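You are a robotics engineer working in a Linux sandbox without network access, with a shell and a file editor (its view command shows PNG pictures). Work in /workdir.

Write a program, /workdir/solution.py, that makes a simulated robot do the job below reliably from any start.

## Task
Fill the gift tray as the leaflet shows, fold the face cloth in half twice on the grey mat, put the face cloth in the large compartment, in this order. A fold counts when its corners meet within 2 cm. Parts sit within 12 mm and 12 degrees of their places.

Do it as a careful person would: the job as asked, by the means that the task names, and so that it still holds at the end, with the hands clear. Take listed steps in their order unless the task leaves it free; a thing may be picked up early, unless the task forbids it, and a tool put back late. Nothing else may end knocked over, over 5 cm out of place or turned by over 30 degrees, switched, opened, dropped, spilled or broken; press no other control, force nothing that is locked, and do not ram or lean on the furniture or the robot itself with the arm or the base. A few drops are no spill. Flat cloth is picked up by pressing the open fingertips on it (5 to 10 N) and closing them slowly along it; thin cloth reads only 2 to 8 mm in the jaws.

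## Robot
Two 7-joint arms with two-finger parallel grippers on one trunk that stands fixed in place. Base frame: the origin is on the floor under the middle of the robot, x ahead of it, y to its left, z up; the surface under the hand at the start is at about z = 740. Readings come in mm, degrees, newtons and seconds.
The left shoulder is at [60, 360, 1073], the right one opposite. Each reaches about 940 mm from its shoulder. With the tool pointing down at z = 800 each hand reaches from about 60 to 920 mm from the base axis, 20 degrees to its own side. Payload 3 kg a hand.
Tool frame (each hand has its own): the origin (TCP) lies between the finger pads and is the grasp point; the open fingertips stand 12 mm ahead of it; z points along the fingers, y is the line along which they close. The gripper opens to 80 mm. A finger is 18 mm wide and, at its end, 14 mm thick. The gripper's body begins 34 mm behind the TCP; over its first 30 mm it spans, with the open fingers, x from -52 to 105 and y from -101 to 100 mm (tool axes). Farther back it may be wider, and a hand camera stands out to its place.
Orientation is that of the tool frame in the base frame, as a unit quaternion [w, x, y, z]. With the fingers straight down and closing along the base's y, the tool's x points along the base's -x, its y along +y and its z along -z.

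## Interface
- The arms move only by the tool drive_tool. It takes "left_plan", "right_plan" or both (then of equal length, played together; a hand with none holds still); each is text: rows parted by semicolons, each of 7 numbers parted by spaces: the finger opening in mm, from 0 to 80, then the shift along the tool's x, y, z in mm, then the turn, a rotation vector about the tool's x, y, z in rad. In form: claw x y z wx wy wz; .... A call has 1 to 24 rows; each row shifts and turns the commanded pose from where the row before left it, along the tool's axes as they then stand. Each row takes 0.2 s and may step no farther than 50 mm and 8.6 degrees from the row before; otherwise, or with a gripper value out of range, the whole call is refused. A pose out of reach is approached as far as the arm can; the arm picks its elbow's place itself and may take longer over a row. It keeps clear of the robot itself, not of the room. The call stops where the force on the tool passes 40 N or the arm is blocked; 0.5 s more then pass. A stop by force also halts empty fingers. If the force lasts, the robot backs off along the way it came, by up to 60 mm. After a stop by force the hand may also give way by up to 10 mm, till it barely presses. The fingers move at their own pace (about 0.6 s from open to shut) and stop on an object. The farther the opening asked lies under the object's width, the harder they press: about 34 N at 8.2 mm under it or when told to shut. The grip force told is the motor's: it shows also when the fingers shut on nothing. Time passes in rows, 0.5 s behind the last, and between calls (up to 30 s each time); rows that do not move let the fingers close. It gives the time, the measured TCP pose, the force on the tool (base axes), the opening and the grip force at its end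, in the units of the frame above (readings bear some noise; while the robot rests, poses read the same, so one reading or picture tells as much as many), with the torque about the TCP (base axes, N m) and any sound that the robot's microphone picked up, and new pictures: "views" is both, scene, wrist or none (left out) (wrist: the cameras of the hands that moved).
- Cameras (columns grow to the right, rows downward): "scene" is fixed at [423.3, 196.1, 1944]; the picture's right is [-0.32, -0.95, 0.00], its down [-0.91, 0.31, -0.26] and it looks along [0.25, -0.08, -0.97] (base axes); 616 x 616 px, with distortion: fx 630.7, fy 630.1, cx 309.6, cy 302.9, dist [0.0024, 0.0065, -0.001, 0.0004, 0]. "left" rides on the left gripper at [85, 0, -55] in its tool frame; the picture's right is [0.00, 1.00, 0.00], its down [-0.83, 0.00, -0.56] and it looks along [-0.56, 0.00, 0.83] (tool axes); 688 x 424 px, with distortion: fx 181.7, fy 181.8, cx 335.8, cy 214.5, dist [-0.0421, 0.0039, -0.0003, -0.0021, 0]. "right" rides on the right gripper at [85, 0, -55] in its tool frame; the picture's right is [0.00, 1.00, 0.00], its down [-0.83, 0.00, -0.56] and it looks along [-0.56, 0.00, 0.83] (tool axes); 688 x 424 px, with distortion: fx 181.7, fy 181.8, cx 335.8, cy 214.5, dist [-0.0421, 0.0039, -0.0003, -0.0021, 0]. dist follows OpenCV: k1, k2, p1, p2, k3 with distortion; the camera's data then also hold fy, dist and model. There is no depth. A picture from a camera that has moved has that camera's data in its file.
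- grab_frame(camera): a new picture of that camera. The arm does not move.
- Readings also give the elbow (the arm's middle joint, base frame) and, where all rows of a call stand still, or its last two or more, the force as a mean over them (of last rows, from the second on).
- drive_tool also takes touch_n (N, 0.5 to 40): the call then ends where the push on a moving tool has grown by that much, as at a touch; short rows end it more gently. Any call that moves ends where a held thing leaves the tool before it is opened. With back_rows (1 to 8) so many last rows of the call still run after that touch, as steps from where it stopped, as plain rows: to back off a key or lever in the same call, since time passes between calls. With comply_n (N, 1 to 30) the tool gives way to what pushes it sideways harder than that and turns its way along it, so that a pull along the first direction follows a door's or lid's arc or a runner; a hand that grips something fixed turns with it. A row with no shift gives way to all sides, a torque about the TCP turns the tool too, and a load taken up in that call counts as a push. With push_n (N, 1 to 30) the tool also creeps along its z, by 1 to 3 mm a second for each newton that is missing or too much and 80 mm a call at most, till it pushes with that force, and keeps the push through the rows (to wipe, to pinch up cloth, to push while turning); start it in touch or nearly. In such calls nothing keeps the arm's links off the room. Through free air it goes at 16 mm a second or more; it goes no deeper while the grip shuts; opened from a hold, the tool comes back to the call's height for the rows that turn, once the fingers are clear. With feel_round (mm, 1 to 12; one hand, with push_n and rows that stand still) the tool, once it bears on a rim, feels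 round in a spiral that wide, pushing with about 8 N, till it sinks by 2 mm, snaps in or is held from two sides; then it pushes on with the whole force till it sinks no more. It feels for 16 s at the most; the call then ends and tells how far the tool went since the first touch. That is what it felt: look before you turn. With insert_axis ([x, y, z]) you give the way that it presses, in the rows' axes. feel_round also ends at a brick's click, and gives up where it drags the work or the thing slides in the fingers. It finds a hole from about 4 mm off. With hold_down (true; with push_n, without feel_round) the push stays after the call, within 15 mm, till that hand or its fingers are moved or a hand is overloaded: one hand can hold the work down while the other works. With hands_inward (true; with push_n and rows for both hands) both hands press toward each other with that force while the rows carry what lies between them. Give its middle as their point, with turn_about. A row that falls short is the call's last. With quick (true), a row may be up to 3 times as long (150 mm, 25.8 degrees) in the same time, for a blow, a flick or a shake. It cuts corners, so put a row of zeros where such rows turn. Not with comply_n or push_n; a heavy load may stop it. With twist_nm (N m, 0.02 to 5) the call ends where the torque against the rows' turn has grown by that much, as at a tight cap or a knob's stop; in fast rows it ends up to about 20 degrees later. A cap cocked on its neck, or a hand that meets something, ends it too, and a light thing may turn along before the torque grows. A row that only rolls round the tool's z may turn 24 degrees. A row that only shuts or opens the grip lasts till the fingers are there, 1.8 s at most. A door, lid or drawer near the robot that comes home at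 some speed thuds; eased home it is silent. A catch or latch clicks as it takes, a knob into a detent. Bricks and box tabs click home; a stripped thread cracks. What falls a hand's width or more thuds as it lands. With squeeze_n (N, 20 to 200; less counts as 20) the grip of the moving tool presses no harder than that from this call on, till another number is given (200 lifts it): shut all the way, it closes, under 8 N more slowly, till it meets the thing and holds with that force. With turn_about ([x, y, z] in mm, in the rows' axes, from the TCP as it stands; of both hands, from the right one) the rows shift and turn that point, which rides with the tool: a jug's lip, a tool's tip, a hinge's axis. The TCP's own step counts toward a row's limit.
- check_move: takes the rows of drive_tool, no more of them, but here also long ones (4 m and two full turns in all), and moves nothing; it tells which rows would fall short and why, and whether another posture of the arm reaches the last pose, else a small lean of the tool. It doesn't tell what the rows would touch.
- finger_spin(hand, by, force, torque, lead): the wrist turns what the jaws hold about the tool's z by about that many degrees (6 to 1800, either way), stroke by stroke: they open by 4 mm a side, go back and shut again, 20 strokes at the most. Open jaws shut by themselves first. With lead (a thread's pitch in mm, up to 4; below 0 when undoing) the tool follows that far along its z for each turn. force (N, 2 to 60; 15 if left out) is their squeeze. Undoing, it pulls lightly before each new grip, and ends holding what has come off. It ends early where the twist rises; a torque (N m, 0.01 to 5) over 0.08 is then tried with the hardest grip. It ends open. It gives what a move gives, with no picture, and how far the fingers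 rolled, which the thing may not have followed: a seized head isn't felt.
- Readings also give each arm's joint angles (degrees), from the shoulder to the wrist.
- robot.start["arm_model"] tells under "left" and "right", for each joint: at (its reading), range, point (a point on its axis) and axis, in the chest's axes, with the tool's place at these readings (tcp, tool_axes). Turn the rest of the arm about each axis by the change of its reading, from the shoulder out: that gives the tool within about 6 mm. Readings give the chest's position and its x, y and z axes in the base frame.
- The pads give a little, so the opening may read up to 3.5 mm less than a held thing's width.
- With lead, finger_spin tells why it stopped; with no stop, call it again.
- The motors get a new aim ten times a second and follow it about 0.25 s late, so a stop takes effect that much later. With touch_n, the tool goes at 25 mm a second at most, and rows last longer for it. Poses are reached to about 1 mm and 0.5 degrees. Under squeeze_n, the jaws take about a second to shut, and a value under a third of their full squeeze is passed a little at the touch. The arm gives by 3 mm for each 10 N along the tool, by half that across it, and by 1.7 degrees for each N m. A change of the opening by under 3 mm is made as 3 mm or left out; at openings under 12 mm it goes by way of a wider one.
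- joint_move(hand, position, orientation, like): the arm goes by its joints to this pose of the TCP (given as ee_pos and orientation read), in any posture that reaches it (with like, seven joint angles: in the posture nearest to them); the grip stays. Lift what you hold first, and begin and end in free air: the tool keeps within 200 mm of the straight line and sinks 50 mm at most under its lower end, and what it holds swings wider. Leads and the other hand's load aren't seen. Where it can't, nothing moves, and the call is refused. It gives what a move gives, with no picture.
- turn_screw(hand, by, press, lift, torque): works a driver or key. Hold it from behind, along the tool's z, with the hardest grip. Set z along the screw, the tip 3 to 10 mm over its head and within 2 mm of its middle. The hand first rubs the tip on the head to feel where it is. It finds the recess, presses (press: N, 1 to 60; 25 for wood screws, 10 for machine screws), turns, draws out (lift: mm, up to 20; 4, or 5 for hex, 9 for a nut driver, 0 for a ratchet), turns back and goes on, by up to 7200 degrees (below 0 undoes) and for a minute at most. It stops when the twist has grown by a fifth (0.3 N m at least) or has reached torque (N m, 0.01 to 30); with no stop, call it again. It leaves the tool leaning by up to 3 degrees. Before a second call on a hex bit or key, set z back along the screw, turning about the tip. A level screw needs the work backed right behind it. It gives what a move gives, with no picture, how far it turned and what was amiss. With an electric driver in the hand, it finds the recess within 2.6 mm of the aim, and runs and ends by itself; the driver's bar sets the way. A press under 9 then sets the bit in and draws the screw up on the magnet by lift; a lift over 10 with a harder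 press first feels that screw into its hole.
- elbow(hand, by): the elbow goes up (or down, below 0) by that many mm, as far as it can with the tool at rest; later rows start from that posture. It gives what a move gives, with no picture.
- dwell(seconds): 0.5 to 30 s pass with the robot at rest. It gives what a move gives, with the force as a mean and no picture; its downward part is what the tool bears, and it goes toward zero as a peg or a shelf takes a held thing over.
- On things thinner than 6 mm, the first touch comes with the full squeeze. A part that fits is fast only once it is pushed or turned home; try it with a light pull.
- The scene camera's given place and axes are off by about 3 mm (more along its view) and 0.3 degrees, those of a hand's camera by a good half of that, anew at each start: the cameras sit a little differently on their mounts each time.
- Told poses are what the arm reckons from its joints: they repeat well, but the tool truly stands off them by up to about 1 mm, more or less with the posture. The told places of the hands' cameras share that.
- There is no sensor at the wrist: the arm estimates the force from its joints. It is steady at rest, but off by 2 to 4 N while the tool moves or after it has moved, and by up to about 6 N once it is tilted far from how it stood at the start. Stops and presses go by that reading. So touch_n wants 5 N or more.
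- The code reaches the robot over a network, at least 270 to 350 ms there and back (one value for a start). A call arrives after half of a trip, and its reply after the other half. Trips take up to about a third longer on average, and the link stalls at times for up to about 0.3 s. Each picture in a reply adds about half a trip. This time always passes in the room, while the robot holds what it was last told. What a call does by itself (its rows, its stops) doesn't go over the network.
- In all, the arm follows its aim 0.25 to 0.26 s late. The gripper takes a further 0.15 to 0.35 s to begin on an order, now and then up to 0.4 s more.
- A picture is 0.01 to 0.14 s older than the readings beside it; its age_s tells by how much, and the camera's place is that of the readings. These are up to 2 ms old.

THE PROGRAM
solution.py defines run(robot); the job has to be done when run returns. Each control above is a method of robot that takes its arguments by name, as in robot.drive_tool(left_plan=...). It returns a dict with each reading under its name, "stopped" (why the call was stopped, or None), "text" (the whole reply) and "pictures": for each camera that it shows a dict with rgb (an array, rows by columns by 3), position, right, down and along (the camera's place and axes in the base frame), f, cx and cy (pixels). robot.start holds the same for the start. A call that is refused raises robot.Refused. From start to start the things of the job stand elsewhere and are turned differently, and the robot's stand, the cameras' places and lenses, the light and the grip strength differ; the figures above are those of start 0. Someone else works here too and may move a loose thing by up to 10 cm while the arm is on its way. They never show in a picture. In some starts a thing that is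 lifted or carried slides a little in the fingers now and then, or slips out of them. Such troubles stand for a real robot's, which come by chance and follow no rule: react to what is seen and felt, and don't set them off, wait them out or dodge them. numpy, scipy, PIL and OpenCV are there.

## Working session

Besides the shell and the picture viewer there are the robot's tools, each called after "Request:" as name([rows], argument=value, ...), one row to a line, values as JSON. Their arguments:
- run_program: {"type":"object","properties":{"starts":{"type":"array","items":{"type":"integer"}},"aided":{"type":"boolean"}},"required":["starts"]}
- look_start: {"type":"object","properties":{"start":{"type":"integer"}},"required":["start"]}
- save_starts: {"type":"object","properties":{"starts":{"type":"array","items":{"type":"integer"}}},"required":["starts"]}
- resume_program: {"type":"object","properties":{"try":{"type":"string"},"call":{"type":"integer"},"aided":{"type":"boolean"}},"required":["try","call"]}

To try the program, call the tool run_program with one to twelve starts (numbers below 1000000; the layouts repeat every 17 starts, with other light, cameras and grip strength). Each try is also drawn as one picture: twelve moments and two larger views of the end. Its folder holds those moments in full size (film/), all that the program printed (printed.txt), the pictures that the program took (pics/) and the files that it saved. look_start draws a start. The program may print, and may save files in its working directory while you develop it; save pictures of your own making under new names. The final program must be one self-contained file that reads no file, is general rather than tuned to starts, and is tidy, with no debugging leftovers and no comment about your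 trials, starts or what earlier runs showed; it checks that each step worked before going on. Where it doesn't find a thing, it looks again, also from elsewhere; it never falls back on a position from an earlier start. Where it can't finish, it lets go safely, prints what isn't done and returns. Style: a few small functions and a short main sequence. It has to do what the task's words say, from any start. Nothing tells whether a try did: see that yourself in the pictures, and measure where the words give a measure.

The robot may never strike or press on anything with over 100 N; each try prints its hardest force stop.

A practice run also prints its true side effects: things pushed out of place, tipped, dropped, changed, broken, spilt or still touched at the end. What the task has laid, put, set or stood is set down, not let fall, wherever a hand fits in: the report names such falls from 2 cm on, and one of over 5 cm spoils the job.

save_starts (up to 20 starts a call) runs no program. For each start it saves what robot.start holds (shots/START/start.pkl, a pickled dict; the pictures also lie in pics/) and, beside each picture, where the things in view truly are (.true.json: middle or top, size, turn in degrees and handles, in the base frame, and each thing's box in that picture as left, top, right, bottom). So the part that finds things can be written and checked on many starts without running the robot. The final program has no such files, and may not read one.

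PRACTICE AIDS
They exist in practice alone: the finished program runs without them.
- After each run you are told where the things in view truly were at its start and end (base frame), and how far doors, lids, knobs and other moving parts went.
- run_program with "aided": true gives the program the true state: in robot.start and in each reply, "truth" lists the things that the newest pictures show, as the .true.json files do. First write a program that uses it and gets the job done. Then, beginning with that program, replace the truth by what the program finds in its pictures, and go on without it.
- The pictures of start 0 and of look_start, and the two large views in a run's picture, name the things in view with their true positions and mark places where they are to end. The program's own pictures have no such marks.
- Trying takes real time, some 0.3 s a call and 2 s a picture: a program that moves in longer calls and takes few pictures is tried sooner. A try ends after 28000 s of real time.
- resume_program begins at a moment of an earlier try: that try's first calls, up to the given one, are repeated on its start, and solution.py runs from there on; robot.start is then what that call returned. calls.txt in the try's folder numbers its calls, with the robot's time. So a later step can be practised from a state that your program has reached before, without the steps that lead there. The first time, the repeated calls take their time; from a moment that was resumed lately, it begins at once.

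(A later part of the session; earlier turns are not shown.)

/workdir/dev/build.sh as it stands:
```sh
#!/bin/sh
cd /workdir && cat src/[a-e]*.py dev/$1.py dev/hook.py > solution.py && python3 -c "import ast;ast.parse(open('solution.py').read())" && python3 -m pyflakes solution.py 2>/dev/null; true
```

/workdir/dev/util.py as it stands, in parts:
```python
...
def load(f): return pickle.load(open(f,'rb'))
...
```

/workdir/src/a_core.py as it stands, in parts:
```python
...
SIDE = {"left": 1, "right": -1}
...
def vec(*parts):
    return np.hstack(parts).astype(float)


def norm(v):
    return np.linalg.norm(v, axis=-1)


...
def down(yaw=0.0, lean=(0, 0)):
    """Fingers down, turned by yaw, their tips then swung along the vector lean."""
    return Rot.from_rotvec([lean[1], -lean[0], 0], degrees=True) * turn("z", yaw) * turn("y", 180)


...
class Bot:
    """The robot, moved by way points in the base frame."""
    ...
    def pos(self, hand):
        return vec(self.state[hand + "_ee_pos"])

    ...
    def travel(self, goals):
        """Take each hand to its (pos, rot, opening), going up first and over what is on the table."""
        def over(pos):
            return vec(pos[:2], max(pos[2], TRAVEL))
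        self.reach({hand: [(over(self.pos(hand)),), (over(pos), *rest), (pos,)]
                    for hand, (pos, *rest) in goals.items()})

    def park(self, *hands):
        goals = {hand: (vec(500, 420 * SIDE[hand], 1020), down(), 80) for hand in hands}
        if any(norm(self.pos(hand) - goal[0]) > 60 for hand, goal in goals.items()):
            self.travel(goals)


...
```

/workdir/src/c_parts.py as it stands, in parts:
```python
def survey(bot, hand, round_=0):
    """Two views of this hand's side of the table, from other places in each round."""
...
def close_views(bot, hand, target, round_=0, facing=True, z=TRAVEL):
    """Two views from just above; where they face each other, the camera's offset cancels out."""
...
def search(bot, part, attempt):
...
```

```bash
cd /workdir; sed -n 262,300p runs/027_start2/log.txt | cut -c1-200; echo; sed -n 140,170p runs/027_start5/log.txt | cut -c1-200; ls runs/027_start2; sed -n 203,208p runs/027_start2/calls.txt | cut -c1-600
```

```text
 #198 look right 
  > locate gift tray [ 626.3 -226.8  754. ] yaw 0 tilt 0 ERR [ 1.3 -1.8  0. ] 0.1 (0.1s)
 #199 t445 r539 l[ 520.4  160.4 1010.6] a[-90   0 -10] F[-1  0 -2] w80.1 r[ 520.7  -59.4 1011. ] a[90  0 10] F[2 1 1] w80.1  
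 #200 look left 
 #201 look right 
 #202 t448 r544 l[ 700.6  161.9 1009.6] a[-90   0 -10] F[-1  2  0] w80.1 r[ 699.7  -59.2 1009.1] a[90  0 10] F[2 0 1] w80.1  
 #203 look left 
 #204 look right 
  > cloth_outline top01 rect [662.6  18.1 207.5 152.4  83.9] (0.4s)
  > misfit 92.7 (0.0s)
  > choose_bites {'left': Bite(edge=array([599.7, 104. ]), inward=array([0.9, 0.3]), yaw=np.float64(-69.88741171092452)), 'right': Bite(edge=array([669.6, -72.6]), inward=array([0.9, 0.3]), yaw=np.flo
 #205 t454 r550 l[626.8 117.  875. ] a[-73   4   0] F[-2  2 -1] w43.0 r[683.9 -66.8 850.2] a[110   4   2] F[1 0 2] w43.0  
Looking again: a place was out of reach
 #206 t456 r552 l[626.8 117.  875. ] a[-73   4   0] F[-2  2 -1] w70.0 r[683.9 -66.8 850.2] a[110   4   2] F[1 0 2] w70.0  
 #207 t458 r553 l[ 700.1  161.7 1009.6] a[-90   0 -10] F[-2 -1  0] w80.1 r[ 699.2  -59.3 1010.4] a[90  0 10] F[1 0 0] w78.0  
 #208 look left 
 #209 look right 
 #210 t461 r557 l[ 520.2  161.2 1009.7] a[-90   0 -10] F[-1  0 -2] w80.1 r[ 520.3  -59.2 1010.5] a[90  0 10] F[1 0 0] w78.0  
 #211 look left 
 #212 look right 
  > cloth_outline top02 rect [663.   17.  209.8 150.1  84.4] (0.4s)
  > misfit 93.8 (0.0s)
  > choose_bites {'left': Bite(edge=array([600.7, 103.9]), inward=array([0.9, 0.3]), yaw=np.float64(-71.08891992543614)), 'right': Bite(edge=array([668.7, -74.4]), inward=array([0.9, 0.3]), yaw=np.flo
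 #213 t465 r564 l[603.4 113.4 867.7] a[-73   4   0] F[-1  0  0] w43.0 r[682.5 -68.8 848.8] a[109   4   2] F[2 2 1] w43.0  
Looking again: a place was out of reach
 #214 t466 r565 l[603.6 114.5 867.3] a[-73   4   0] F[-1  0  0] w70.0 r[681.9 -69.  849.9] a[109   4   2] F[2 1 1] w70.0  
 #215 t468 r567 l[ 700.2  160.6 1010.5] a[-90   0 -10] F[ 0 -1 -1] w78.0 r[ 699.5  -58.3 1010.4] a[90  0 10] F[2 1 1] w77.9  
 #216 look left 
 #217 look right 
 #218 t472 r571 l[ 520.5  161.6 1009.2] a[-90   0 -10] F[-2  1  0] w78.0 r[ 519.9  -58.4 1009.5] a[90  0 10] F[0 0 1] w77.9  
 #219 look left 
 #220 look right 
  > cloth_outline top03 rect [663.   17.1 207.2 151.4  83.8] (0.4s)
  > misfit 92.9 (0.0s)
  > choose_bites {'left': Bite(edge=array([600.1, 104. ]), inward=array([0.9, 0.3]), yaw=np.float64(-70.5320907981956)), 'right': Bite(edge=array([669.1, -73.4]), inward=array([0.9, 0.3]), yaw=np.floa
 #221 t476 r577 l[605.2 113.5 862.7] a[-72   4   1] F[-2  1 -1] w43.0 r[682.8 -68.4 851.6] a[110   5   2] F[ 1 -2  0] w42.8  
Looking again: a place was out of reach
 #222 t478 r578 l[605.  113.5 862.7] a[-72   4   1] F[-2  0 -1] w70.0 r[682.8 -68.6 851.5] a[110   5   2] F[ 1 -1  0] w69.9  
 #223 t480 r580 l[ 701.3  161.5 1009.9] a[-90   0 -10] F[-2  0  0] w80.1 r[ 699.9  -59.  1009.8] a[90  0 10] F[1 0 1] w79.7  

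  > choose_grip [541.3 464.2 758. ] [122.   26.5 -42.4] op 64.0 clear 6 end [596.4 -46.9 760. ] [122.   26.5 -42.4] (0.8s)
  > route [[541.0, 464.0, 836.0], [569.0, 209.0, 836.0], [596.0, -47.0, 836.0]] (0.4s)
 #103 t233 r312 l[540.8 464.1 849.5] a[123  27 -42] F[ 2 -2 -2] w64.0  
 #104 look left 
 #105 t235 r315 l[541.8 464.  794.5] a[122  27 -42] F[ 0 -3 -2] w64.0  
 #106 t237 r317 l[540.8 464.3 758. ] a[122  27 -42] F[ 2 -3 -2] w64.0  
 #107 t239 r319 l[540.7 464.3 758. ] a[122  27 -42] F[ 2 -3 -2] w42.2  gift soap ([557, 436, 752], -61, 0)
 #108 t245 r328 l[590.3  -0.6 834.6] a[122  26 -42] F[-1 -1 -2] w42.2  gift soap ([606, -29, 829], -61, 0)
 #109 t246 r330 l[595.1 -46.6 834.4] a[122  26 -42] F[-1 -3 -2] w42.2  gift soap ([611, -75, 829], -61, 0)
 #110 t248 r332 l[596.7 -47.8 780. ] a[122  26 -42] F[ 0 -2 -4] w42.2  gift soap ([612, -76, 774], -61, 0)
 #111 t251 r336 l[597.  -47.3 760. ] a[122  26 -42] F[ 1 -2 -2] w42.2 stopped in row 10 (left hand): touch  gift soap ([613, -75, 754], -61, 0)
  > set_down 0.0 (0.0s)
 #112 t252 r338 l[597.  -47.3 760. ] a[122  26 -42] F[ 1 -2 -2] w56.0  
 #113 t254 r340 l[596.3 -47.  850.7] a[122  26 -42] F[ 0 -3 -2] w56.0  
 #114 t258 r343 l[546.3 194.8 938.3] a[ 59  13 -20] F[ 1 -3 -1] w69.0  
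Looking again: a place was out of reach
 #115 t259 r344 l[544.6 199.8 939.8] a[ 58  13 -20] F[ 1 -2 -2] w80.0  
Looking again: a place was out of reach
 #116 t260 r345 l[542.3 205.  943.3] a[ 56  14 -20] F[ 2 -2 -2] w80.0  
Looking again: a place was out of reach
 #117 t262 r346 l[540.6 210.1 945.8] a[ 55  14 -19] F[ 2 -3 -2] w80.0  
Looking again: a place was out of reach
 #118 t263 r347 l[538.7 215.7 948.5] a[ 54  15 -19] F[0 0 0] w80.0  
Looking again: a place was out of reach
 #119 t264 r348 l[537.  219.9 950.8] a[ 53  15 -19] F[ 0 -2 -1] w80.0  
Looking again: a place was out of reach
 #120 t265 r350 l[535.6 224.8 952.8] a[ 52  15 -19] F[ 0 -1 -3] w80.0  
Looking again: a place was out of reach
 #121 t266 r351 l[533.8 229.3 956.1] a[ 51  15 -18] F[ 1 -2 -2] w80.0  
Looking again: a place was out of reach
 #122 t268 r352 l[532.4 233.1 957.4] a[ 50  15 -18] F[-1 -1 -2] w80.0  
calls.txt
film
film.png
log.txt
pics
printed.txt
solution.py
top01.pkl
top01.png
top02.pkl
top02.png
top03.pkl
top03.png
top04.pkl
top04.png
top05.pkl
top05.png
top06.pkl
top06.png
top07.pkl
top07.png
top08.pkl
top08.png
top09.pkl
top09.png
top10.pkl
top10.png
top11.pkl
top11.png
top12.pkl
top12.png
top13.pkl
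top13.png
top14.pkl
top14.png
top15.pkl
top15.png
top16.pkl
top16.png
top17.pkl
top17.png
top18.pkl
top18.png
top19.pkl
top19.png
top20.pkl
top20.png
top21.pkl
top21.png
top22.pkl
top22.png
top23.pkl
top23.png
top24.pkl
top24.png
top25.pkl
top25.png
top26.pkl
top26.png
top27.pkl
top27.png
top28.pkl
top28.png
top29.pkl
top29.png
top30.pkl
top30.png
top31.pkl
top31.png
top32.pkl
top32.png
top33.pkl
top33.png
top34.pkl
top34.png
top35.pkl
top35.png
top36.pkl
top36.png
top37.pkl
top37.png
top38.pkl
top38.png
top39.pkl
top39.png
top40.pkl
top40.png
top41.pkl
top41.png
top42.pkl
top42.png
top43.pkl
top43.png
top44.pkl
top44.png
top45.pkl
top45.png
top46.pkl
top46.png
top47.pkl
top47.png
top48.pkl
top48.png
top49.pkl
top49.png
top50.pkl
top50.png
top51.pkl
top51.png
top52.pkl
top52.png
top53.pkl
top53.png
top54.pkl
top54.png
top55.pkl
top55.png
top56.pkl
top56.png
top57.pkl
top57.png
top58.pkl
top58.png
top59.pkl
top59.png
top60.pkl
top60.png
top61.pkl
top61.png
top62.pkl
top62.png
top63.pkl
top63.png
top64.pkl
top64.png
top65.pkl
top65.png
top66.pkl
top66.png
top67.pkl
top67.png
top68.pkl
top68.png
top69.pkl
top69.png
top70.pkl
top70.png
203 448.6 s grab_frame
204 449.1 s grab_frame
205 453.6 s drive_tool
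206 455.6 s drive_tool
207 457.7 s drive_tool
208 458.0 s grab_frame
```

```bash
cd /workdir; rm runs/027_start*/top[1-9]*; cat > dev/m_x.py <<'E'

def run(robot):
    bot = Bot(robot)
    def show(s): print("J", *["%s %s e%s" % (h[0], np.round(s[h + "_joint angles"]).astype(int), np.round(s[h + "_elbow"]).astype(int)) for h in SIDE])
    if "left_ee_pos" not in bot.state: bot.state = robot.dwell(seconds=0.5)
    show(bot.state)
    def T(t):
        for i in range(0, min(len(t), 500), 120): print("T", t[i:i + 120].replace("\n", "|"))
    try:
        if bot.pos("left")[1] < 0:
            bot.park("left")
        else:
            bot.travel({"left": (vec(612, 108, 787), down(-70, (4.7, 1.5)), 43), "right": (vec(683, -68, 787), down(110, (4.7, 1.5)), 43)})
    except Failed as e:
        print("F", e)
    T(bot.state["text"]); show(bot.state)
    try:
        for h in SIDE:
            print("R", [j["range"] for j in robot.start["arm_model"][h]["joints"]])
    except Exception as e: print("E", e)
E
dev/build.sh m_x; python3 - <<'E'
import pickle,glob
s=pickle.load(open(sorted(glob.glob('/workdir/shots/*/start.pkl'))[0],'rb'))
import pprint; pprint.pprint(s['arm_model'],width=200)
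E
```

```text
{'left': {'at': [-52.93, -16.85, 0.83, 147.68, 0.32, 49.16, -52.34],
          'axis': [[0.0, 0.0, -1.0], [-0.7979, 0.6027, 0.0], [0.1747, 0.2313, -0.9571], [-0.7895, 0.6137, 0.0042], [-0.4622, -0.5991, 0.6538], [-0.7917, 0.6109, 0.0], [-0.0001, -0.0002, 1.0]],
          'point': [[60.0, 360.0, 0.0], [60.0, 360.0, 0.0], [4.8, 286.9, 302.4], [53.3, 349.2, 326.3], [264.1, 621.6, 137.7], [264.1, 621.6, 137.7], [317.9, 691.3, 30.7]],
          'range': [[-164.0, 164.0], [-99.0, 99.0], [-164.0, 164.0], [6.0, 174.0], [-164.0, 164.0], [-33.0, 179.0], [-209.0, 119.0]],
          'slides': [False, False, False, False, False, False, False],
          'tcp': [317.9, 691.4, -69.3],
          'tool_axes': [[-1.0, -0.0001, -0.0001], [-0.0001, 1.0, 0.0002], [0.0001, 0.0002, -1.0]]},
 'right': {'at': [18.56, -0.16, 7.52, 133.27, 0.07, 46.89, 26.09],
           'axis': [[0.0, 0.0, 1.0], [-0.3183, 0.948, 0.0], [-0.0027, -0.0009, 1.0], [-0.4396, 0.8982, -0.0004], [0.6558, 0.3208, -0.6834], [-0.4389, 0.8986, 0.0006], [-0.0003, 0.0005, -1.0]],
           'point': [[60.0, -360.0, 0.0], [60.0, -360.0, 0.0], [59.2, -360.3, 316.0], [133.3, -324.0, 316.2], [435.7, -176.0, 114.1], [435.7, -176.0, 114.1], [514.8, -137.4, 7.0]],
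           'range': [[-164.0, 164.0], [-99.0, 99.0], [-164.0, 164.0], [6.0, 174.0], [-164.0, 164.0], [-33.0, 179.0], [-209.0, 119.0]],
           'slides': [False, False, False, False, False, False, False],
           'tcp': [514.7, -137.3, -93.0],
           'tool_axes': [[-1.0, 0.001, 0.0003], [0.001, 1.0, 0.0005], [-0.0003, 0.0005, -1.0]]}}
```

Request:
resume_program(try="027_start5", call=113)

```text
start 5: the program ran to its end; ended at 260 s after 1 calls; force stops 0; side effects: none; picture: runs/028_start5/film.png
truly, at the start (base frame, mm): soap dish middle [756.0, 278.0, 752.0], turned -27.0 degrees; gift soap middle [552.0, 339.0, 752.0], turned -72.0 degrees; lip balm stick middle [653.0, 291.0, 770.0], turned 4.0 degrees; face cloth middle [719.0, 53.0, 763.0], its own corners [[731.0, 113.0, 749.0], [664.0, 43.0, 745.0], [739.0, -88.0, 745.0], [775.0, 110.0, 745.0]], 32% lying open; grey mat top [705.0, 40.0, 742.0], turned -90.0 degrees; large compartment top [628.0, -275.0, 746.0], turned -90.0 degrees; gift tray middle [675.0, -275.0, 754.0], turned -90.0 degrees; side wall middle [627.0, 482.0, 768.0], turned -90.0 degrees; side wall middle [672.0, 482.0, 768.0], turned -90.0 degrees; long divider middle [717.0, 482.0, 768.0], turned -90.0 degrees; board holder middle [695.0, 482.0, 749.0], turned -90.0 degrees; long divider middle [762.0, 482.0, 768.0], turned -90.0 degrees; brown mailer left inner wall middle [630.0, -504.0, 741.0], turned to -0.0 degrees (shut 90.0, open 0.0); brown mailer left wall top middle [630.0, -535.0, 741.0], turned to -0.0 degrees (shut 90.0, open 0.0)
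truly, at the end (base frame, mm): soap dish middle [768.0, -253.0, 758.0], turned -90.0 degrees; gift soap middle [613.0, -75.0, 754.0], turned -61.0 degrees; lip balm stick middle [653.0, 291.0, 770.0], turned 4.0 degrees; face cloth middle [719.0, 53.0, 763.0], its own corners [[731.0, 113.0, 749.0], [664.0, 43.0, 745.0], [739.0, -88.0, 745.0], [775.0, 110.0, 745.0]], 32% lying open; grey mat top [705.0, 40.0, 742.0], turned -90.0 degrees; large compartment top [629.0, -271.0, 746.0], turned -91.0 degrees; side wall middle [627.0, 482.0, 768.0], turned -90.0 degrees; side wall middle [672.0, 482.0, 768.0], turned -90.0 degrees; brown mailer left inner wall middle [630.0, -504.0, 741.0], turned to -0.0 degrees (shut 90.0, open 0.0); brown mailer left front ear middle [550.0, -578.0, 741.0], turned to -0.0 degrees (shut 90.0, open 0.0); brown mailer left wall top middle [630.0, -535.0, 741.0], turned to -0.0 degrees (shut 90.0, open 0.0); long divider middle [717.0, 482.0, 768.0], turned -90.0 degrees; board holder middle [695.0, 482.0, 749.0], turned -90.0 degrees; brown mailer left outer wall middle [630.0, -567.0, 741.0], turned to -0.0 degrees (shut 90.0, open 0.0); thumb nut middle [545.0, 645.0, 748.0], turned -90.0 degrees; gift tray middle [676.0, -271.0, 754.0], turned -91.0 degrees
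truly, parts that move: brown mailer left inner wall turns from 90 (shut) to 0 (open) degrees: -0 at the start, -0 to -0 on the way, -0 at the end; brown mailer left wall top turns from 90 (shut) to 0 (open) degrees: -0 at the start, -0 to -0 on the way, -0 at the end; brown mailer left outer wall turns from 90 (shut) to 0 (open) degrees: -0 at the start, -0 to -0 on the way, -0 at the end; brown mailer left back ear turns from 90 (shut) to 0 (open) degrees: 0 at the start, 0 to 0 on the way, 0 at the end; brown mailer left lid wing turns from 90 (shut) to 0 (open) degrees: 0 at the start, 0 to 0 on the way, 0 at the end; brown mailer left front ear turns from 90 (shut) to 0 (open) degrees: -0 at the start, -0 to -0 on the way, -0 at the end; brown mailer front wall turns from 90 (shut) to 0 (open) degrees: 0 at the start, 0 to 0 on the way, 0 at the end
J l [  9  41  32 103 134   5  15] e[ 308  275 1268] r [-86 -50  71 138  49  71 -44] e[ 123 -133 1299]
T clock: 259.9|left_ee_pos: [500.8, 420.7, 1018.9]|left_orientation: [0.0, 0.001, 1.0, -0.003]|left_contact_force: [-0.4,
T -1.9, -0.3]|left_torque: [0.34, -0.16, -0.01]|left_grip_width: 80.0|left_finger_force: 0.0|left_joint angles: [-5.2, -13
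T .8, -2.7, 142.2, -0.4, 51.6, -7.7]|left_elbow: [64.0, 364.1, 1400.0]|right_ee_pos: [500.1, -418.7, 1020.2]|right_orienta
T tion: [-0.001, 0.001, 1.0, -0.001]|right_contact_force: [0.2, 1.2, 0.1]|right_torque: [-0.17, 0.12, -0.16]|right_grip_wi
T dth: 80.0|right_finger_force: 0.0|right_joint angles: [-86.2, -49.5, 70.8, 138.3, 49.1, 71.3, -44.5]|right_elbow: [122.9
J l [ -5 -14  -3 142   0  52  -8] e[  64  364 1400] r [-86 -50  71 138  49  71 -44] e[ 123 -133 1299]
E 'joints'
REAL 233
```

Request:
resume_program(try="027_start2", call=202)

```text
start 2: the program ran to its end; ended at 452 s after 1 calls; force stops 0; side effects: none; picture: runs/029_start2/film.png
truly, at the start (base frame, mm): soap dish middle [806.0, 407.0, 752.0], turned -154.0 degrees; gift soap middle [502.0, 398.0, 752.0], turned 93.0 degrees; lip balm stick middle [610.0, 352.0, 770.0], turned -97.0 degrees; face cloth middle [652.0, 39.0, 764.0], its own corners [[669.0, 112.0, 749.0], [605.0, 48.0, 745.0], [676.0, -91.0, 745.0], [729.0, 98.0, 745.0]], 31% lying open; grey mat top [655.0, 90.0, 742.0], turned -90.0 degrees; large compartment top [578.0, -225.0, 746.0], turned -90.0 degrees; gift tray middle [625.0, -225.0, 754.0], turned -90.0 degrees; side wall middle [622.0, 532.0, 768.0], turned -90.0 degrees; side wall middle [577.0, 532.0, 768.0], turned -90.0 degrees; long divider middle [667.0, 532.0, 768.0], turned -90.0 degrees; long divider middle [712.0, 532.0, 768.0], turned -90.0 degrees; board holder middle [645.0, 532.0, 749.0], turned -90.0 degrees; brown mailer left inner wall middle [580.0, -454.0, 741.0], turned to -0.0 degrees (shut 90.0, open 0.0)
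truly, at the end (base frame, mm): soap dish middle [721.0, -206.0, 758.0], turned 90.0 degrees; gift soap middle [720.0, -204.0, 774.0], turned 90.0 degrees; lip balm stick middle [719.0, -291.0, 776.0], turned -97.0 degrees; face cloth middle [652.0, 39.0, 764.0], its own corners [[669.0, 112.0, 749.0], [605.0, 48.0, 745.0], [676.0, -91.0, 745.0], [729.0, 98.0, 745.0]], 31% lying open; grey mat top [655.0, 90.0, 742.0], turned -90.0 degrees; large compartment top [578.0, -225.0, 746.0], turned -90.0 degrees; gift tray middle [625.0, -225.0, 754.0], turned -90.0 degrees; gift tray leaflet middle [951.0, -13.0, 873.0], turned -90.0 degrees; brown mailer left inner wall middle [580.0, -454.0, 741.0], turned to -0.0 degrees (shut 90.0, open 0.0); side wall middle [622.0, 532.0, 768.0], turned -90.0 degrees; long divider middle [667.0, 532.0, 768.0], turned -90.0 degrees; side wall middle [577.0, 532.0, 768.0], turned -90.0 degrees; board holder middle [645.0, 532.0, 749.0], turned -90.0 degrees; long divider middle [712.0, 532.0, 768.0], turned -90.0 degrees; brown mailer left wall top middle [580.0, -485.0, 741.0], turned to -0.0 degrees (shut 90.0, open 0.0)
truly, parts that move: brown mailer left inner wall turns from 90 (shut) to 0 (open) degrees: -0 at the start, -0 to -0 on the way, -0 at the end; brown mailer left wall top turns from 90 (shut) to 0 (open) degrees: -0 at the start, -0 to -0 on the way, -0 at the end; brown mailer left outer wall turns from 90 (shut) to 0 (open) degrees: -0 at the start, -0 to -0 on the way, -0 at the end; brown mailer left front ear turns from 90 (shut) to 0 (open) degrees: -0 at the start, -0 to -0 on the way, -0 at the end; brown mailer left back ear turns from 90 (shut) to 0 (open) degrees: 0 at the start, 0 to 0 on the way, 0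 at the end; brown mailer left lid wing turns from 90 (shut) to 0 (open) degrees: 0 at the start, 0 to 0 on the way, 0 at the end; brown mailer front wall turns from 90 (shut) to 0 (open) degrees: 0 at the start, 0 to 0 on the way, 0 at the end; brown mailer back wall turns from 90 (shut) to 0 (open) degrees: -0 at the start, -0 to -0 on the way, -0 at the end
J l [  7  23   9  97   7  57 -78] e[ 257  322 1331] r [-106  -64   97   84   73   88  -98] e[ 220 -107 1203]
F a place was out of reach
T clock: 452.1|left_ee_pos: [625.3, 116.2, 875.3]|left_orientation: [0.031, 0.598, 0.801, 0.017]|left_contact_force: [-0.8
T , -0.7, -1.5]|left_torque: [0.1, -0.23, 0.22]|left_grip_width: 43.0|left_finger_force: 0.0|left_joint angles: [-6.1, 29.
T 2, 30.3, 115.0, -25.4, 37.9, -33.0]|left_elbow: [278.9, 340.9, 1314.1]|left hand out of reach, approached as far as the
T arm can: row 6 (row 6: the arm would meet the other arm; short by 30.0 mm and 4.0 degrees)|right_ee_pos: [683.7, -67.8,
T 850.7]|right_orientation: [-0.035, 0.818, -0.574, 0.026]|right_contact_force: [1.0, -0.8, 0.5]|right_torque: [0.0, 0.23,
J l [ -6  29  30 115 -25  38 -33] e[ 279  341 1314] r [-104  -65  115   94   67   61 -118] e[ 208  -87 1174]
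E 'joints'
REAL 419
```

```bash
cd /workdir; cat > dev/m_x.py <<'E'

def run(robot):
    bot = Bot(robot)
    def show(s): print("J", "%.1f" % s["clock"], *["%s %s e%s" % (h[0], np.round(s[h + "_joint angles"]).astype(int), np.round(s[h + "_elbow"]).astype(int)) for h in SIDE])
    show(bot.state)
    def T(t):
        for l in t.split("\n"):
            if not l.startswith(("left_", "right_", "clock", "chest")): print("T", l)
    for h in ("right", "right", "left"):
        bot.state = robot.elbow(hand=h, by=300); show(bot.state); T(bot.state["text"])
    try:
        bot.travel({"left": (vec(612, 108, 887), down(-70, (4.7, 1.5)), 43), "right": (vec(683, -68, 887), down(110, (4.7, 1.5)), 43)})
    except Failed as e:
        print("F", e)
    T(bot.state["text"]); show(bot.state)
    bot.park(*SIDE); show(bot.state)
    Bot.look = lambda s, h: show(s.state)
    for i in range(2):
        survey(bot, "right"); close_views(bot, "right", vec(719, -290, 776), z=900); close_views(bot, "right", vec(560, 0, 776), z=900); bot.park("right"); show(bot.state)
    bot.state = robot.joint_move(hand="right", position=[500, -420, 1020], orientation=[0, 0, 1, 0], like=[0, -14, 0, 142, 0, 52, 0]); show(bot.state); T(bot.state["text"])
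E
dev/build.sh m_x
```

```text
(no output)
```

Request:
resume_program(try="027_start2", call=202)

```text
start 2: the program ran to its end; ended at 519 s after 24 calls; force stops 0; side effects: none; picture: runs/030_start2/film.png
truly, at the start (base frame, mm): soap dish middle [806.0, 407.0, 752.0], turned -154.0 degrees; gift soap middle [502.0, 398.0, 752.0], turned 93.0 degrees; lip balm stick middle [610.0, 352.0, 770.0], turned -97.0 degrees; face cloth middle [652.0, 39.0, 764.0], its own corners [[669.0, 112.0, 749.0], [605.0, 48.0, 745.0], [676.0, -91.0, 745.0], [729.0, 98.0, 745.0]], 31% lying open; grey mat top [655.0, 90.0, 742.0], turned -90.0 degrees; large compartment top [578.0, -225.0, 746.0], turned -90.0 degrees; gift tray middle [625.0, -225.0, 754.0], turned -90.0 degrees; side wall middle [622.0, 532.0, 768.0], turned -90.0 degrees; side wall middle [577.0, 532.0, 768.0], turned -90.0 degrees; long divider middle [667.0, 532.0, 768.0], turned -90.0 degrees; long divider middle [712.0, 532.0, 768.0], turned -90.0 degrees; board holder middle [645.0, 532.0, 749.0], turned -90.0 degrees; brown mailer left inner wall middle [580.0, -454.0, 741.0], turned to -0.0 degrees (shut 90.0, open 0.0)
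truly, at the end (base frame, mm): soap dish middle [721.0, -206.0, 758.0], turned 90.0 degrees; gift soap middle [720.0, -204.0, 774.0], turned 90.0 degrees; lip balm stick middle [719.0, -291.0, 776.0], turned -97.0 degrees; face cloth middle [652.0, 39.0, 764.0], its own corners [[669.0, 112.0, 749.0], [605.0, 48.0, 745.0], [676.0, -91.0, 745.0], [729.0, 98.0, 745.0]], 31% lying open; grey mat top [655.0, 90.0, 742.0], turned -90.0 degrees; large compartment top [578.0, -225.0, 746.0], turned -90.0 degrees; side wall middle [577.0, 532.0, 768.0], turned -90.0 degrees; brown mailer left inner wall middle [580.0, -454.0, 741.0], turned to -0.0 degrees (shut 90.0, open 0.0); brown mailer left wall top middle [580.0, -485.0, 741.0], turned to -0.0 degrees (shut 90.0, open 0.0); brown mailer left front ear middle [500.0, -528.0, 741.0], turned to -0.0 degrees (shut 90.0, open 0.0); side wall middle [622.0, 532.0, 768.0], turned -90.0 degrees; brown mailer left outer wall middle [580.0, -517.0, 741.0], turned to -0.0 degrees (shut 90.0, open 0.0); long divider middle [667.0, 532.0, 768.0], turned -90.0 degrees; board holder middle [645.0, 532.0, 749.0], turned -90.0 degrees; brown mailer left back ear middle [659.0, -528.0, 741.0], turned to 0.0 degrees (shut 90.0, open 0.0); long divider middle [712.0, 532.0, 768.0], turned -90.0 degrees
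truly, parts that move: brown mailer left inner wall turns from 90 (shut) to 0 (open) degrees: -0 at the start, -0 to -0 on the way, -0 at the end; brown mailer left wall top turns from 90 (shut) to 0 (open) degrees: -0 at the start, -0 to -0 on the way, -0 at the end; brown mailer left front ear turns from 90 (shut) to 0 (open) degrees: -0 at the start, -0 to -0 on the way, -0 at the end; brown mailer left outer wall turns from 90 (shut) to 0 (open) degrees: -0 at the start, -0 to -0 on the way, -0 at the end; brown mailer left back ear turns from 90 (shut) to 0 (open) degrees: 0 at the start, 0 to 0 on the way, 0 at the end; brown mailer left lid wing turns from 90 (shut) to 0 (open) degrees: 0 at the start, 0 to 0 on the way, 0 at the end
4  147   86   30   64  -82] e[ 246 -214 1298]
T right hand out of reach, approached as far as the arm can: row 1
J 451.7 l [  7  23   9  97   7  57 -78] e[ 256  322 1331] r [-138  -31  156   87   24   62  -79] e[ 252 -231 1304]
T right hand out of reach, approached as far as the arm can: row 1
J 452.9 l [  7  23   9  97   7  57 -78] e[ 256  322 1331] r [-138  -31  156   87   24   62  -79] e[ 252 -231 1304]
T left hand out of reach, approached as far as the arm can: row 1
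T left joints allow a turn about the tool's z of: [200.0, -50.0]
T right joints allow a turn about the tool's z of: [50.0, -110.0]
J 455.0 l [ 23  23   2 118  -7  36 -39] e[ 242  281 1332] r [-123  -41  143   98   32   47 -103] e[ 242 -172 1268]
J 459.5 l [  4 -14 -12 142  -4  52  -5] e[  62  377 1399] r [-70 -28  59 140  28  58 -29] e[  89 -233 1373]
J 461.3 l [  4 -14 -12 142  -4  52  -5] e[  62  377 1399] r [-70 -26  70 133  30  55 -18] e[  96 -230 1370]
J 463.3 l [  4 -14 -12 142  -4  52  -5] e[  62  377 1399] r [-67 -29  83 126  33  58  -2] e[  80 -194 1354]
J 466.1 l [  4 -14 -12 142  -4  52  -5] e[  62  377 1399] r [-124  -53  118   97   52   63   21] e[ 276 -175 1234]
J 473.5 l [  4 -14 -12 142  -4  52  -5] e[  62  377 1399] r [-136  -41  135   99   34   54 -150] e[ 280 -227 1274]
J 476.3 l [  4 -14 -12 142  -4  52  -5] e[  62  377 1399] r [-107  -30  141  111   26   48 -146] e[ 174 -171 1314]
J 483.6 l [  4 -14 -12 142  -4  52  -5] e[  62  377 1399] r [-86 -49 113 109  54  60  18] e[ 119  -95 1254]
J 487.0 l [  4 -14 -12 142  -4  52  -5] e[  62  377 1399] r [-74 -31  63 140  32  60 -33] e[  96 -214 1363]
J 488.9 l [  4 -14 -12 142  -4  52  -5] e[  62  377 1399] r [-74 -31  73 132  35  57 -22] e[  98 -204 1357]
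J 490.9 l [  4 -14 -12 142  -4  52  -5] e[  62  377 1399] r [-69 -35  83 125  40  61  -7] e[  75 -169 1337]
J 493.6 l [  4 -14 -12 142  -4  52  -5] e[  62  377 1399] r [-123  -55  115   97   55   65   20] e[ 274 -166 1226]
J 501.7 l [  4 -14 -12 142  -4  52  -5] e[  62  377 1399] r [-136  -40  136   99   34   55 -150] e[ 281 -229 1275]
J 504.7 l [  4 -14 -12 142  -4  52  -5] e[  62  377 1399] r [-108  -30  141  111   26   47 -146] e[ 175 -171 1313]
J 512.0 l [  4 -14 -12 142  -4  52  -5] e[  62  377 1399] r [-86 -49 114 109  53  60  18] e[ 118  -96 1256]
J 515.4 l [  4 -14 -12 142  -4  52  -5] e[  62  377 1399] r [-74 -31  63 140  32  59 -32] e[  94 -216 1364]
J 518.4 l [  4 -14 -12 142  -4  52  -5] e[  62  377 1399] r [ -4 -14  -4 142  -1  52  -7] e[  64 -366 1400]
REAL 62
```

```bash
cd /workdir; for s in 7 15; do echo "== $s"; grep -n -B7 -E "did not get|not in the fingers|not where" runs/027_start$s/log.txt | cut -c1-210; done
```

```text
== 7
52-  > locate soap dish [ 560.4 -123.4  754. ] yaw -1 tilt 0 ERR [-2.6 -0.4  0. ] -2.6 (0.2s)
53-  > locate lip balm [636.4 296.3 770. ] yaw 61 tilt 0 ERR [-2.6  0.3  0. ] -32.9 (1.1s)
54-  > route [[508.0, -123.0, 820.0], [629.0, -191.0, 820.0], [749.0, -259.0, 820.0]] (0.0s)
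55- #39 t84 r115 r[ 508.1 -123.9  849.4] a[89  0  0] F[1 0 2] w20.2  
56- #40 look right 
57- #41 t86 r118 r[ 508.9 -121.2  799.7] a[89  0  0] F[1 0 3] w20.2  
58- #42 t88 r121 r[ 508.2 -122.2  778.3] a[89  0  0] F[ 2 -1  2] w20.4 stopped in row 8 (right hand): touch  
59:Looking again: the hand did not get to the soap dish
--
87-  > locate soap dish [ 562.1 -123.3  754. ] yaw 4 tilt 0 ERR [-0.9 -0.3  0. ] 1.5 (0.1s)
88-  > locate lip balm [636.4 296.2 770. ] yaw -52 tilt 0 ERR [-2.6  0.2  0. ] 33.5 (0.9s)
89-  > route [[509.0, -127.0, 820.0], [629.0, -193.0, 820.0], [749.0, -260.0, 820.0]] (0.0s)
90- #65 t139 r182 r[ 509.1 -127.1  850.3] a[94  0  0] F[ 2 -1  1] w20.1  
91- #66 look right 
92- #67 t141 r186 r[ 508.5 -126.3  799.5] a[94  0  0] F[ 1 -1  1] w20.1  
93- #68 t144 r188 r[ 508.7 -126.6  778.2] a[94  0  0] F[ 1 -1  2] w20.1 stopped in row 8 (right hand): touch  
94:Looking again: the hand did not get to the soap dish
== 15
33-  > choose_grip [665.6 296.4 758. ] [53.8  0.   0. ] op 80.0 clear 15 end [550.7 -90.2 759. ] [53.8  0.   0. ] (0.8s)
34-  > route [[666.0, 296.0, 836.0], [608.0, 103.0, 836.0], [551.0, -90.0, 836.0]] (0.4s)
35- #24 t50 r69 l[665.6 296.3 850.2] a[54  0  0] F[0 0 1] w80.1  
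36- #25 look left 
37- #26 t52 r73 l[665.2 297.4 794.2] a[54  0  0] F[1 0 0] w80.1  
38- #27 t55 r75 l[666.  295.4 758.1] a[54  0  0] F[ 1 -1  0] w80.1  
39- #28 t57 r78 l[665.9 295.2 757.8] a[54  0  0] F[1 0 0] w64.7  
40:Looking again: the soap dish is not in the fingers
--
91-  > locate lip balm None (0.0s)
92-  > route [[607.0, -46.0, 820.0], [652.0, -141.0, 820.0], [749.0, -209.0, 820.0]] (0.1s)
93- #67 t146 r189 r[590.5 -59.6 850.4] a[45  0  0] F[-1  1  0] w42.9  
94- #68 t150 r193 r[607.4 -45.8 849.8] a[-52   0   0] F[0 0 0] w19.0  
95- #69 look right 
96- #70 t152 r196 r[607.8 -44.7 800.1] a[-52   0   0] F[0 0 1] w19.0  
97- #71 t155 r199 r[607.  -45.5 778.3] a[-52   0   0] F[0 1 1] w19.0 stopped in row 8 (right hand): touch  
98:Looking again: the hand did not get to the soap dish
--
238- #178 look left 
239-  > locate lip balm [623.4 498.8 754.6] yaw -177 tilt 84 ERR [-311.6  287.8  -15.4] -32.8 (0.8s)
240- #179 t409 r492 l[625.  499.2 850.6] a[-31   0   0] F[ 0 -2  0] w78.5  
241- #180 look left 
242- #181 t413 r496 l[623.5 498.5 850.6] a[49  0  0] F[ 0 -1 -2] w78.5  
243- #182 look left 
244-  > locate lip balm None (0.7s)
245:Looking again: the lip balm is not where it was expected
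--
819-  > cloth_outline top38 rect [703.9  43.5 260.4 265.5  52.1] (0.4s)
820-  > misfit 69.6 (0.0s)
821-  > choose_bites {'left': Bite(edge=array([566.4,  12.9]), inward=array([0.6, 0.8]), yaw=np.float64(-37.85442542467041)), 'right': Bite(edge=array([ 716.4, -100.7]), inward=array([0.6, 0.8]), yaw=np.float64
822- #591 t1161 r1461 l[570.8  17.5 787.2] a[-38   0   0] F[1 0 0] w28.1 r[721.5 -94.8 788.5] a[142   0   0] F[0 0 2] w27.8  
823- #592 t1164 r1465 l[571.1  18.3 759.9] a[-38   0   0] F[-1  0  0] w28.1 r[720.7 -95.4 760.2] a[142   0   0] F[ 0 -2  6] w27.8  
824- #593 t1165 r1470 l[571.1  18.2 759.1] a[-38   0   0] F[-2  0  5] w28.1 r[720.5 -95.4 760.6] a[142   0   0] F[ 1 -2  4] w27.8  
825- #594 t1170 r1482 l[578.6  27.  758.9] a[-38   0   0] F[-3 -3  6] w0.0 r[728.  -86.2 761.3] a[142   0   0] F[-2 -2  6] w4.9  cloth [[712,161,745],[528,13,746],[743,-122,748],[615,77,745]] 0.56 772.0
826:Looking again: the face cloth is not in the fingers
```

```bash
cd /workdir; for s in 5 8 16; do echo "== $s"; grep -n -B4 -A1 -E "^ #.*gift tray \(" runs/027_start$s/log.txt | cut -c1-230 | head -24; done
```

```text
== 5
65- #47 t100 r142 r[ 769.2 -209.2  818.3] a[0 0 0] F[ 1  0 -2] w3.6  soap dish ([768, -254, 801], -90, 1)
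66- #48 t101 r145 r[ 769.5 -209.1  795.2] a[0 0 0] F[ 0 -1 -2] w3.6  soap dish ([768, -254, 778], -90, 1)
67- #49 t104 r149 r[ 769.8 -208.8  775.3] a[0 0 0] F[0 1 1] w3.6 stopped in row 11 (right hand): touch soap dish ([769, -254, 758], -90, 1)
68-  > set_down 4.1 (0.0s)
69: #50 t121 r183 r[ 769.1 -207.4  774.7] a[0 0 0] F[-2 -2  9] w3.6  soap dish ([768, -253, 758], -90, 0) gift tray ([676, -271, 754], -91, 0)
70- #51 t124 r186 r[ 769.2 -207.7  774.8] a[0 0 0] F[2 0 2] w13.6  
== 8
66- #48 t107 r140 r[ 717.  -207.6  818.5] a[0 0 0] F[ 3  1 -2] w3.3  soap dish ([720, -254, 799], -89, 2)
67- #49 t108 r142 r[ 717.7 -208.7  797.4] a[0 0 0] F[ 3  0 -2] w3.3  soap dish ([721, -255, 778], -89, 2)
68- #50 t111 r146 r[ 717.9 -208.2  777.1] a[0 0 0] F[2 0 0] w3.3 stopped in row 11 (right hand): touch soap dish ([721, -255, 759], -89, 2)
69-  > set_down 3.7 (0.0s)
70: #51 t129 r173 r[ 718.9 -202.4  775.6] a[0 0 0] F[-2  2  6] w3.3  soap dish ([722, -249, 758], -90, 0) gift tray ([624, -269, 754], -90, 0)
71- #52 t131 r176 r[ 719.  -202.5  775.6] a[0 0 0] F[ 3  1 -1] w13.2  
== 16
65- #47 t94 r122 r[ 719.6 -260.3  818.4] a[0 0 0] F[-2  0 -2] w3.4  soap dish ([722, -306, 793], 90, 7)
66- #48 t96 r125 r[ 717.9 -259.4  795.3] a[0 0 0] F[-1  0 -1] w3.4  soap dish ([720, -305, 770], 90, 7)
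67- #49 t98 r128 r[ 718.7 -258.7  783.1] a[0 0 0] F[-1 -1  0] w3.4 stopped in row 8 (right hand): touch  soap dish ([721, -305, 761], 90, 6)
68-  > set_down 12.3 (0.0s)
69: #50 t115 r155 r[ 718.8 -264.   778.9] a[1 1 0] F[3 6 7] w3.4  soap dish ([723, -310, 758], 91, 0) gift tray ([624, -329, 754], -90, 0)
70- #51 t118 r159 r[ 718.7 -263.9  779. ] a[1 1 0] F[-2  0  0] w13.3  
```

```bash
cd /workdir; cat > dev/dishstat.py <<'E'
import re,glob,numpy as np
for f in sorted(glob.glob('runs/*/log.txt')):
    d=None; L=open(f).read().split('\n')
    for i,l in enumerate(L):
        m=re.search(r'r\[ *([-\d.]+) +([-\d.]+) +([-\d.]+) *\] a\[ *(-?\d+).*F\[(.*?)\] w([\d.]+)',l)
        if m and d is not None and 17<float(m[6])<23 and 755<float(m[3])<782 and i+1<len(L):
            p=np.array([float(m[1]),float(m[2])])-d[:2]; a=np.radians(yaw)
            if 35<np.linalg.norm(p)<70: print(f[5:-8],'along %.1f across %.1f z %s w %s F %s'%(abs(p@[np.cos(a),np.sin(a)]),p@[-np.sin(a),np.cos(a)],m[3],m[6],m[5]),'dz',d[2],'touch' in l)
        m=re.search(r'soap dish \(\[(.*?)\], (-?\d+), (\d+)',l)
        if m: d=np.array([float(x) for x in m[1].split(',')]); yaw=float(m[2])
E
python3 dev/dishstat.py; ls runs/027_start7/pics | sed -n 14,24p
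```

```text
018_start0 along 52.7 across -2.0 z 766.1 w 20.5 F 1 0 0 dz 754.0 False
018_start15 along 51.3 across 1.4 z 766.3 w 19.0 F 1 0 1 dz 754.0 False
018_start16 along 52.7 across 2.5 z 766.4 w 20.0 F -2 -1  0 dz 754.0 False
018_start4 along 51.4 across 0.3 z 766.2 w 20.1 F 0 0 1 dz 754.0 False
018_start6 along 51.9 across -0.2 z 765.6 w 20.2 F -3 -1  4 dz 754.0 False
018_start7 along 52.5 across 0.7 z 766.3 w 20.4 F 0 0 2 dz 754.0 False
018_start9 along 56.0 across -1.6 z 778.4 w 20.0 F 0 0 1 dz 754.0 False
018_start9 along 53.1 across -1.1 z 766.6 w 20.2 F  1 -1  2 dz 754.0 False
019_start3 along 52.7 across 1.3 z 766.1 w 19.8 F -1 -1  2 dz 754.0 False
019_start6 along 51.9 across -1.0 z 765.9 w 20.2 F -1  0  2 dz 754.0 False
027_start0 along 52.3 across -0.6 z 766.2 w 20.2 F 0 0 2 dz 754.0 True
027_start1 along 34.2 across -12.2 z 778.8 w 20.0 F  0 -2  1 dz 754.0 True
027_start1 along 49.6 across 1.5 z 770.2 w 20.0 F -2 -2  1 dz 754.0 True
027_start15 along 56.5 across 0.1 z 778.3 w 19.0 F 0 1 1 dz 754.0 True
027_start15 along 45.5 across -0.3 z 770. w 21.3 F  0 -1  2 dz 754.0 True
027_start16 along 51.8 across 3.0 z 766.3 w 20.2 F -1  1  0 dz 754.0 True
027_start2 along 52.3 across 0.5 z 766.4 w 20.1 F 2 0 3 dz 754.0 True
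027_start5 along 50.8 across 0.6 z 766.7 w 20.0 F 0 1 2 dz 754.0 True
027_start6 along 52.3 across 0.7 z 766.1 w 20.2 F -2 -1  7 dz 754.0 False
027_start6 along 53.4 across -0.6 z 766.3 w 19.1 F -1  0  1 dz 754.0 True
027_start7 along 54.7 across 2.7 z 778.3 w 20.4 F  2 -1  2 dz 754.0 True
027_start7 along 54.4 across -1.7 z 778.2 w 20.1 F  1 -1  2 dz 754.0 True
027_start7 along 48.7 across -2.0 z 770.2 w 20.1 F  1 -1  2 dz 754.0 True
027_start8 along 49.3 across -1.9 z 769.2 w 18.9 F  3 -1  0 dz 754.0 True
011_right.png
013_right.json
013_right.png
017_right.json
017_right.png
021_left.json
021_left.png
024_left.json
024_left.png
026_left.json
026_left.png
```

```bash
cd /workdir; sed -n 232,285p runs/027_start15/log.txt | grep -v "look" | cut -c1-170; ls runs/027_start15/pics | grep png | grep -n left | head -40 | tr '\n' ' '
```

```text
  > ring_shift [1.  1.5 0. ] ERR [-2.7  0.8  0. ] (0.0s)
  > ring_shift [ 6.5 -1.8  0. ] ERR [ 2.8 -2.4  0. ] (0.0s)
 #174 t399 r480 r[ 499.6 -418.7 1019.8] a[0 0 0] F[0 0 1] w79.6  
 #175 t401 r482 l[ 560.1  329.6 1040.3] a[0 5 0] F[ 0 -2  0] w78.5  
 #177 t404 r486 l[ 560.2  170.  1039.9] a[0 5 0] F[0 0 1] w78.5  
  > locate lip balm [623.4 498.8 754.6] yaw -177 tilt 84 ERR [-311.6  287.8  -15.4] -32.8 (0.8s)
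 #179 t409 r492 l[625.  499.2 850.6] a[-31   0   0] F[ 0 -2  0] w78.5  
 #181 t413 r496 l[623.5 498.5 850.6] a[49  0  0] F[ 0 -1 -2] w78.5  
  > locate lip balm None (0.7s)
Looking again: the lip balm is not where it was expected
 #183 t418 r502 l[ 500.1  419.9 1020.3] a[0 0 0] F[0 0 0] w78.5  
 #184 t419 r504 r[ 560.6 -330.5 1039.2] a[0 5 0] F[1 0 0] w79.6  
 #186 t422 r507 r[ 560.3 -169.9 1040.3] a[0 5 0] F[0 0 0] w79.6  
  > locate gift tray [ 621.  -275.8  754. ] yaw -0 tilt 0 ERR [-4.  -0.8  0. ] -0.0 (0.2s)
 #188 t425 r511 r[ 714.4 -342.   849.8] a[-48   0   0] F[1 0 0] w79.6  
 #190 t432 r517 r[ 714.9 -341.   850.2] a[111   0   0] F[1 1 0] w79.6  
 #191 t433 r518 r[ 715.2 -341.5  850.7] a[132   0   0] F[1 0 1] w79.6  
  > ring_shift [1.2 2.  0. ] ERR [-2.7  1.2  0. ] (0.0s)
  > ring_shift [ 6.8 -1.5  0. ] ERR [ 2.8 -2.3  0. ] (0.0s)
 #193 t439 r524 r[ 499.4 -420.3 1019.4] a[0 0 0] F[0 0 0] w79.6  
 #194 t441 r525 l[ 660.7  369.8 1039.3] a[0 5 0] F[ 0 -1 -1] w78.5  
 #196 t444 r529 l[ 659.2  211.2 1041.3] a[0 5 0] F[ 0 -2  1] w78.5  
  > locate lip balm [928.1 212.6 771.2] yaw -9 tilt 10 ERR [-6.9  1.6  1.2] -44.9 (0.7s)
 #198 t448 r533 l[900.1 215.7 848.8] a[25 20 -4] F[2 0 0] w78.5  
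 #200 t452 r537 l[899.9 217.6 850.3] a[-55  20  -3] F[ 1 -1  1] w78.5  
  > locate lip balm [935.9 212.4 770. ] yaw 69 tilt 0 ERR [0.9 1.4 0. ] 32.7 (0.6s)
  > choose_grip [935.9 212.4 782. ] [-30.   34.6 -20. ] op 43.0 clear 13 end [561.6 -81.4 784. ] [-30.   34.6 -20. ] (0.2s)
  > route [[936.0, 212.0, 860.0], [749.0, 65.0, 860.0], [562.0, -81.0, 860.0]] (0.4s)
 #202 t456 r542 l[935.8 212.5 849.7] a[-30  35 -20] F[4 0 1] w42.4  
 #204 t458 r545 l[935.9 211.9 817.9] a[-30  35 -20] F[ 4 -1  0] w42.4  
 #205 t461 r547 l[935.1 211.7 788. ] a[-30  34 -20] F[ 5 -3  0] w42.4 stopped in row 9 (left hand): touch c 
 #206 t463 r549 l[935.6 211.9 787.8] a[-30  35 -20] F[ 3 -2  0] w20.3  lip balm ([935, 212, 770], 36, 0)
 #207 t469 r560 l[561.6 -82.6 861.3] a[-30  35 -20] F[ 2 -2  1] w20.3  lip balm ([561, -83, 843], 36, 0)
 #208 t471 r564 l[561.7 -81.3 804. ] a[-30  35 -20] F[ 2 -2  2] w20.3  lip balm ([561, -82, 786], 36, 0)
 #209 t473 r567 l[562.1 -81.3 790.2] a[-30  35 -20] F[ 3 -3  2] w20.3 stopped in row 8 (left hand): touch c lip balm ([561, -81, 772], 36, 0)
  > set_down 6.2 (0.0s)
 #210 t474 r569 l[562.1 -81.4 790.2] a[-30  35 -20] F[ 3 -3  2] w34.3  
 #211 t476 r570 l[562.3 -81.  849.9] a[-30  35 -20] F[ 3 -1  2] w34.3  
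 #212 t480 r573 l[ 498.2  420.7 1018.4] a[0 0 0] F[1 0 0] w79.6  
 #213 t483 r575 r[561.4 -81.1 850.4] a[24  0  0] F[0 0 1] w79.6  
1:000_left.png 10:022_left.png 11:024_left.png 12:027_left.png 13:029_left.png 14:032_left.png 19:056_left.png 20:058_left.png 21:061_left.png 22:064_left.png 23:067_left.png 31:109_left.png 32:111_left.png 43:153_left.png 44:155_left.png 45:157_left.png 46:159_left.png 47:162_left.png 58:213_left.png 59:215_left.png 60:217_left.png 61:219_left.png 66:233_left.png 67:235_left.png 68:238_left.png 69:240_left.png 70:242_left.png 79:282_left.png 81:285_left.png 83:299_left.png 85:302_left.png 87:308_left.png 89:311_left.png 91:316_left.png 93:319_left.png 95:324_left.png 97:327_left.png 99:333_left.png 101:336_left.png 103:341_left.png 
```

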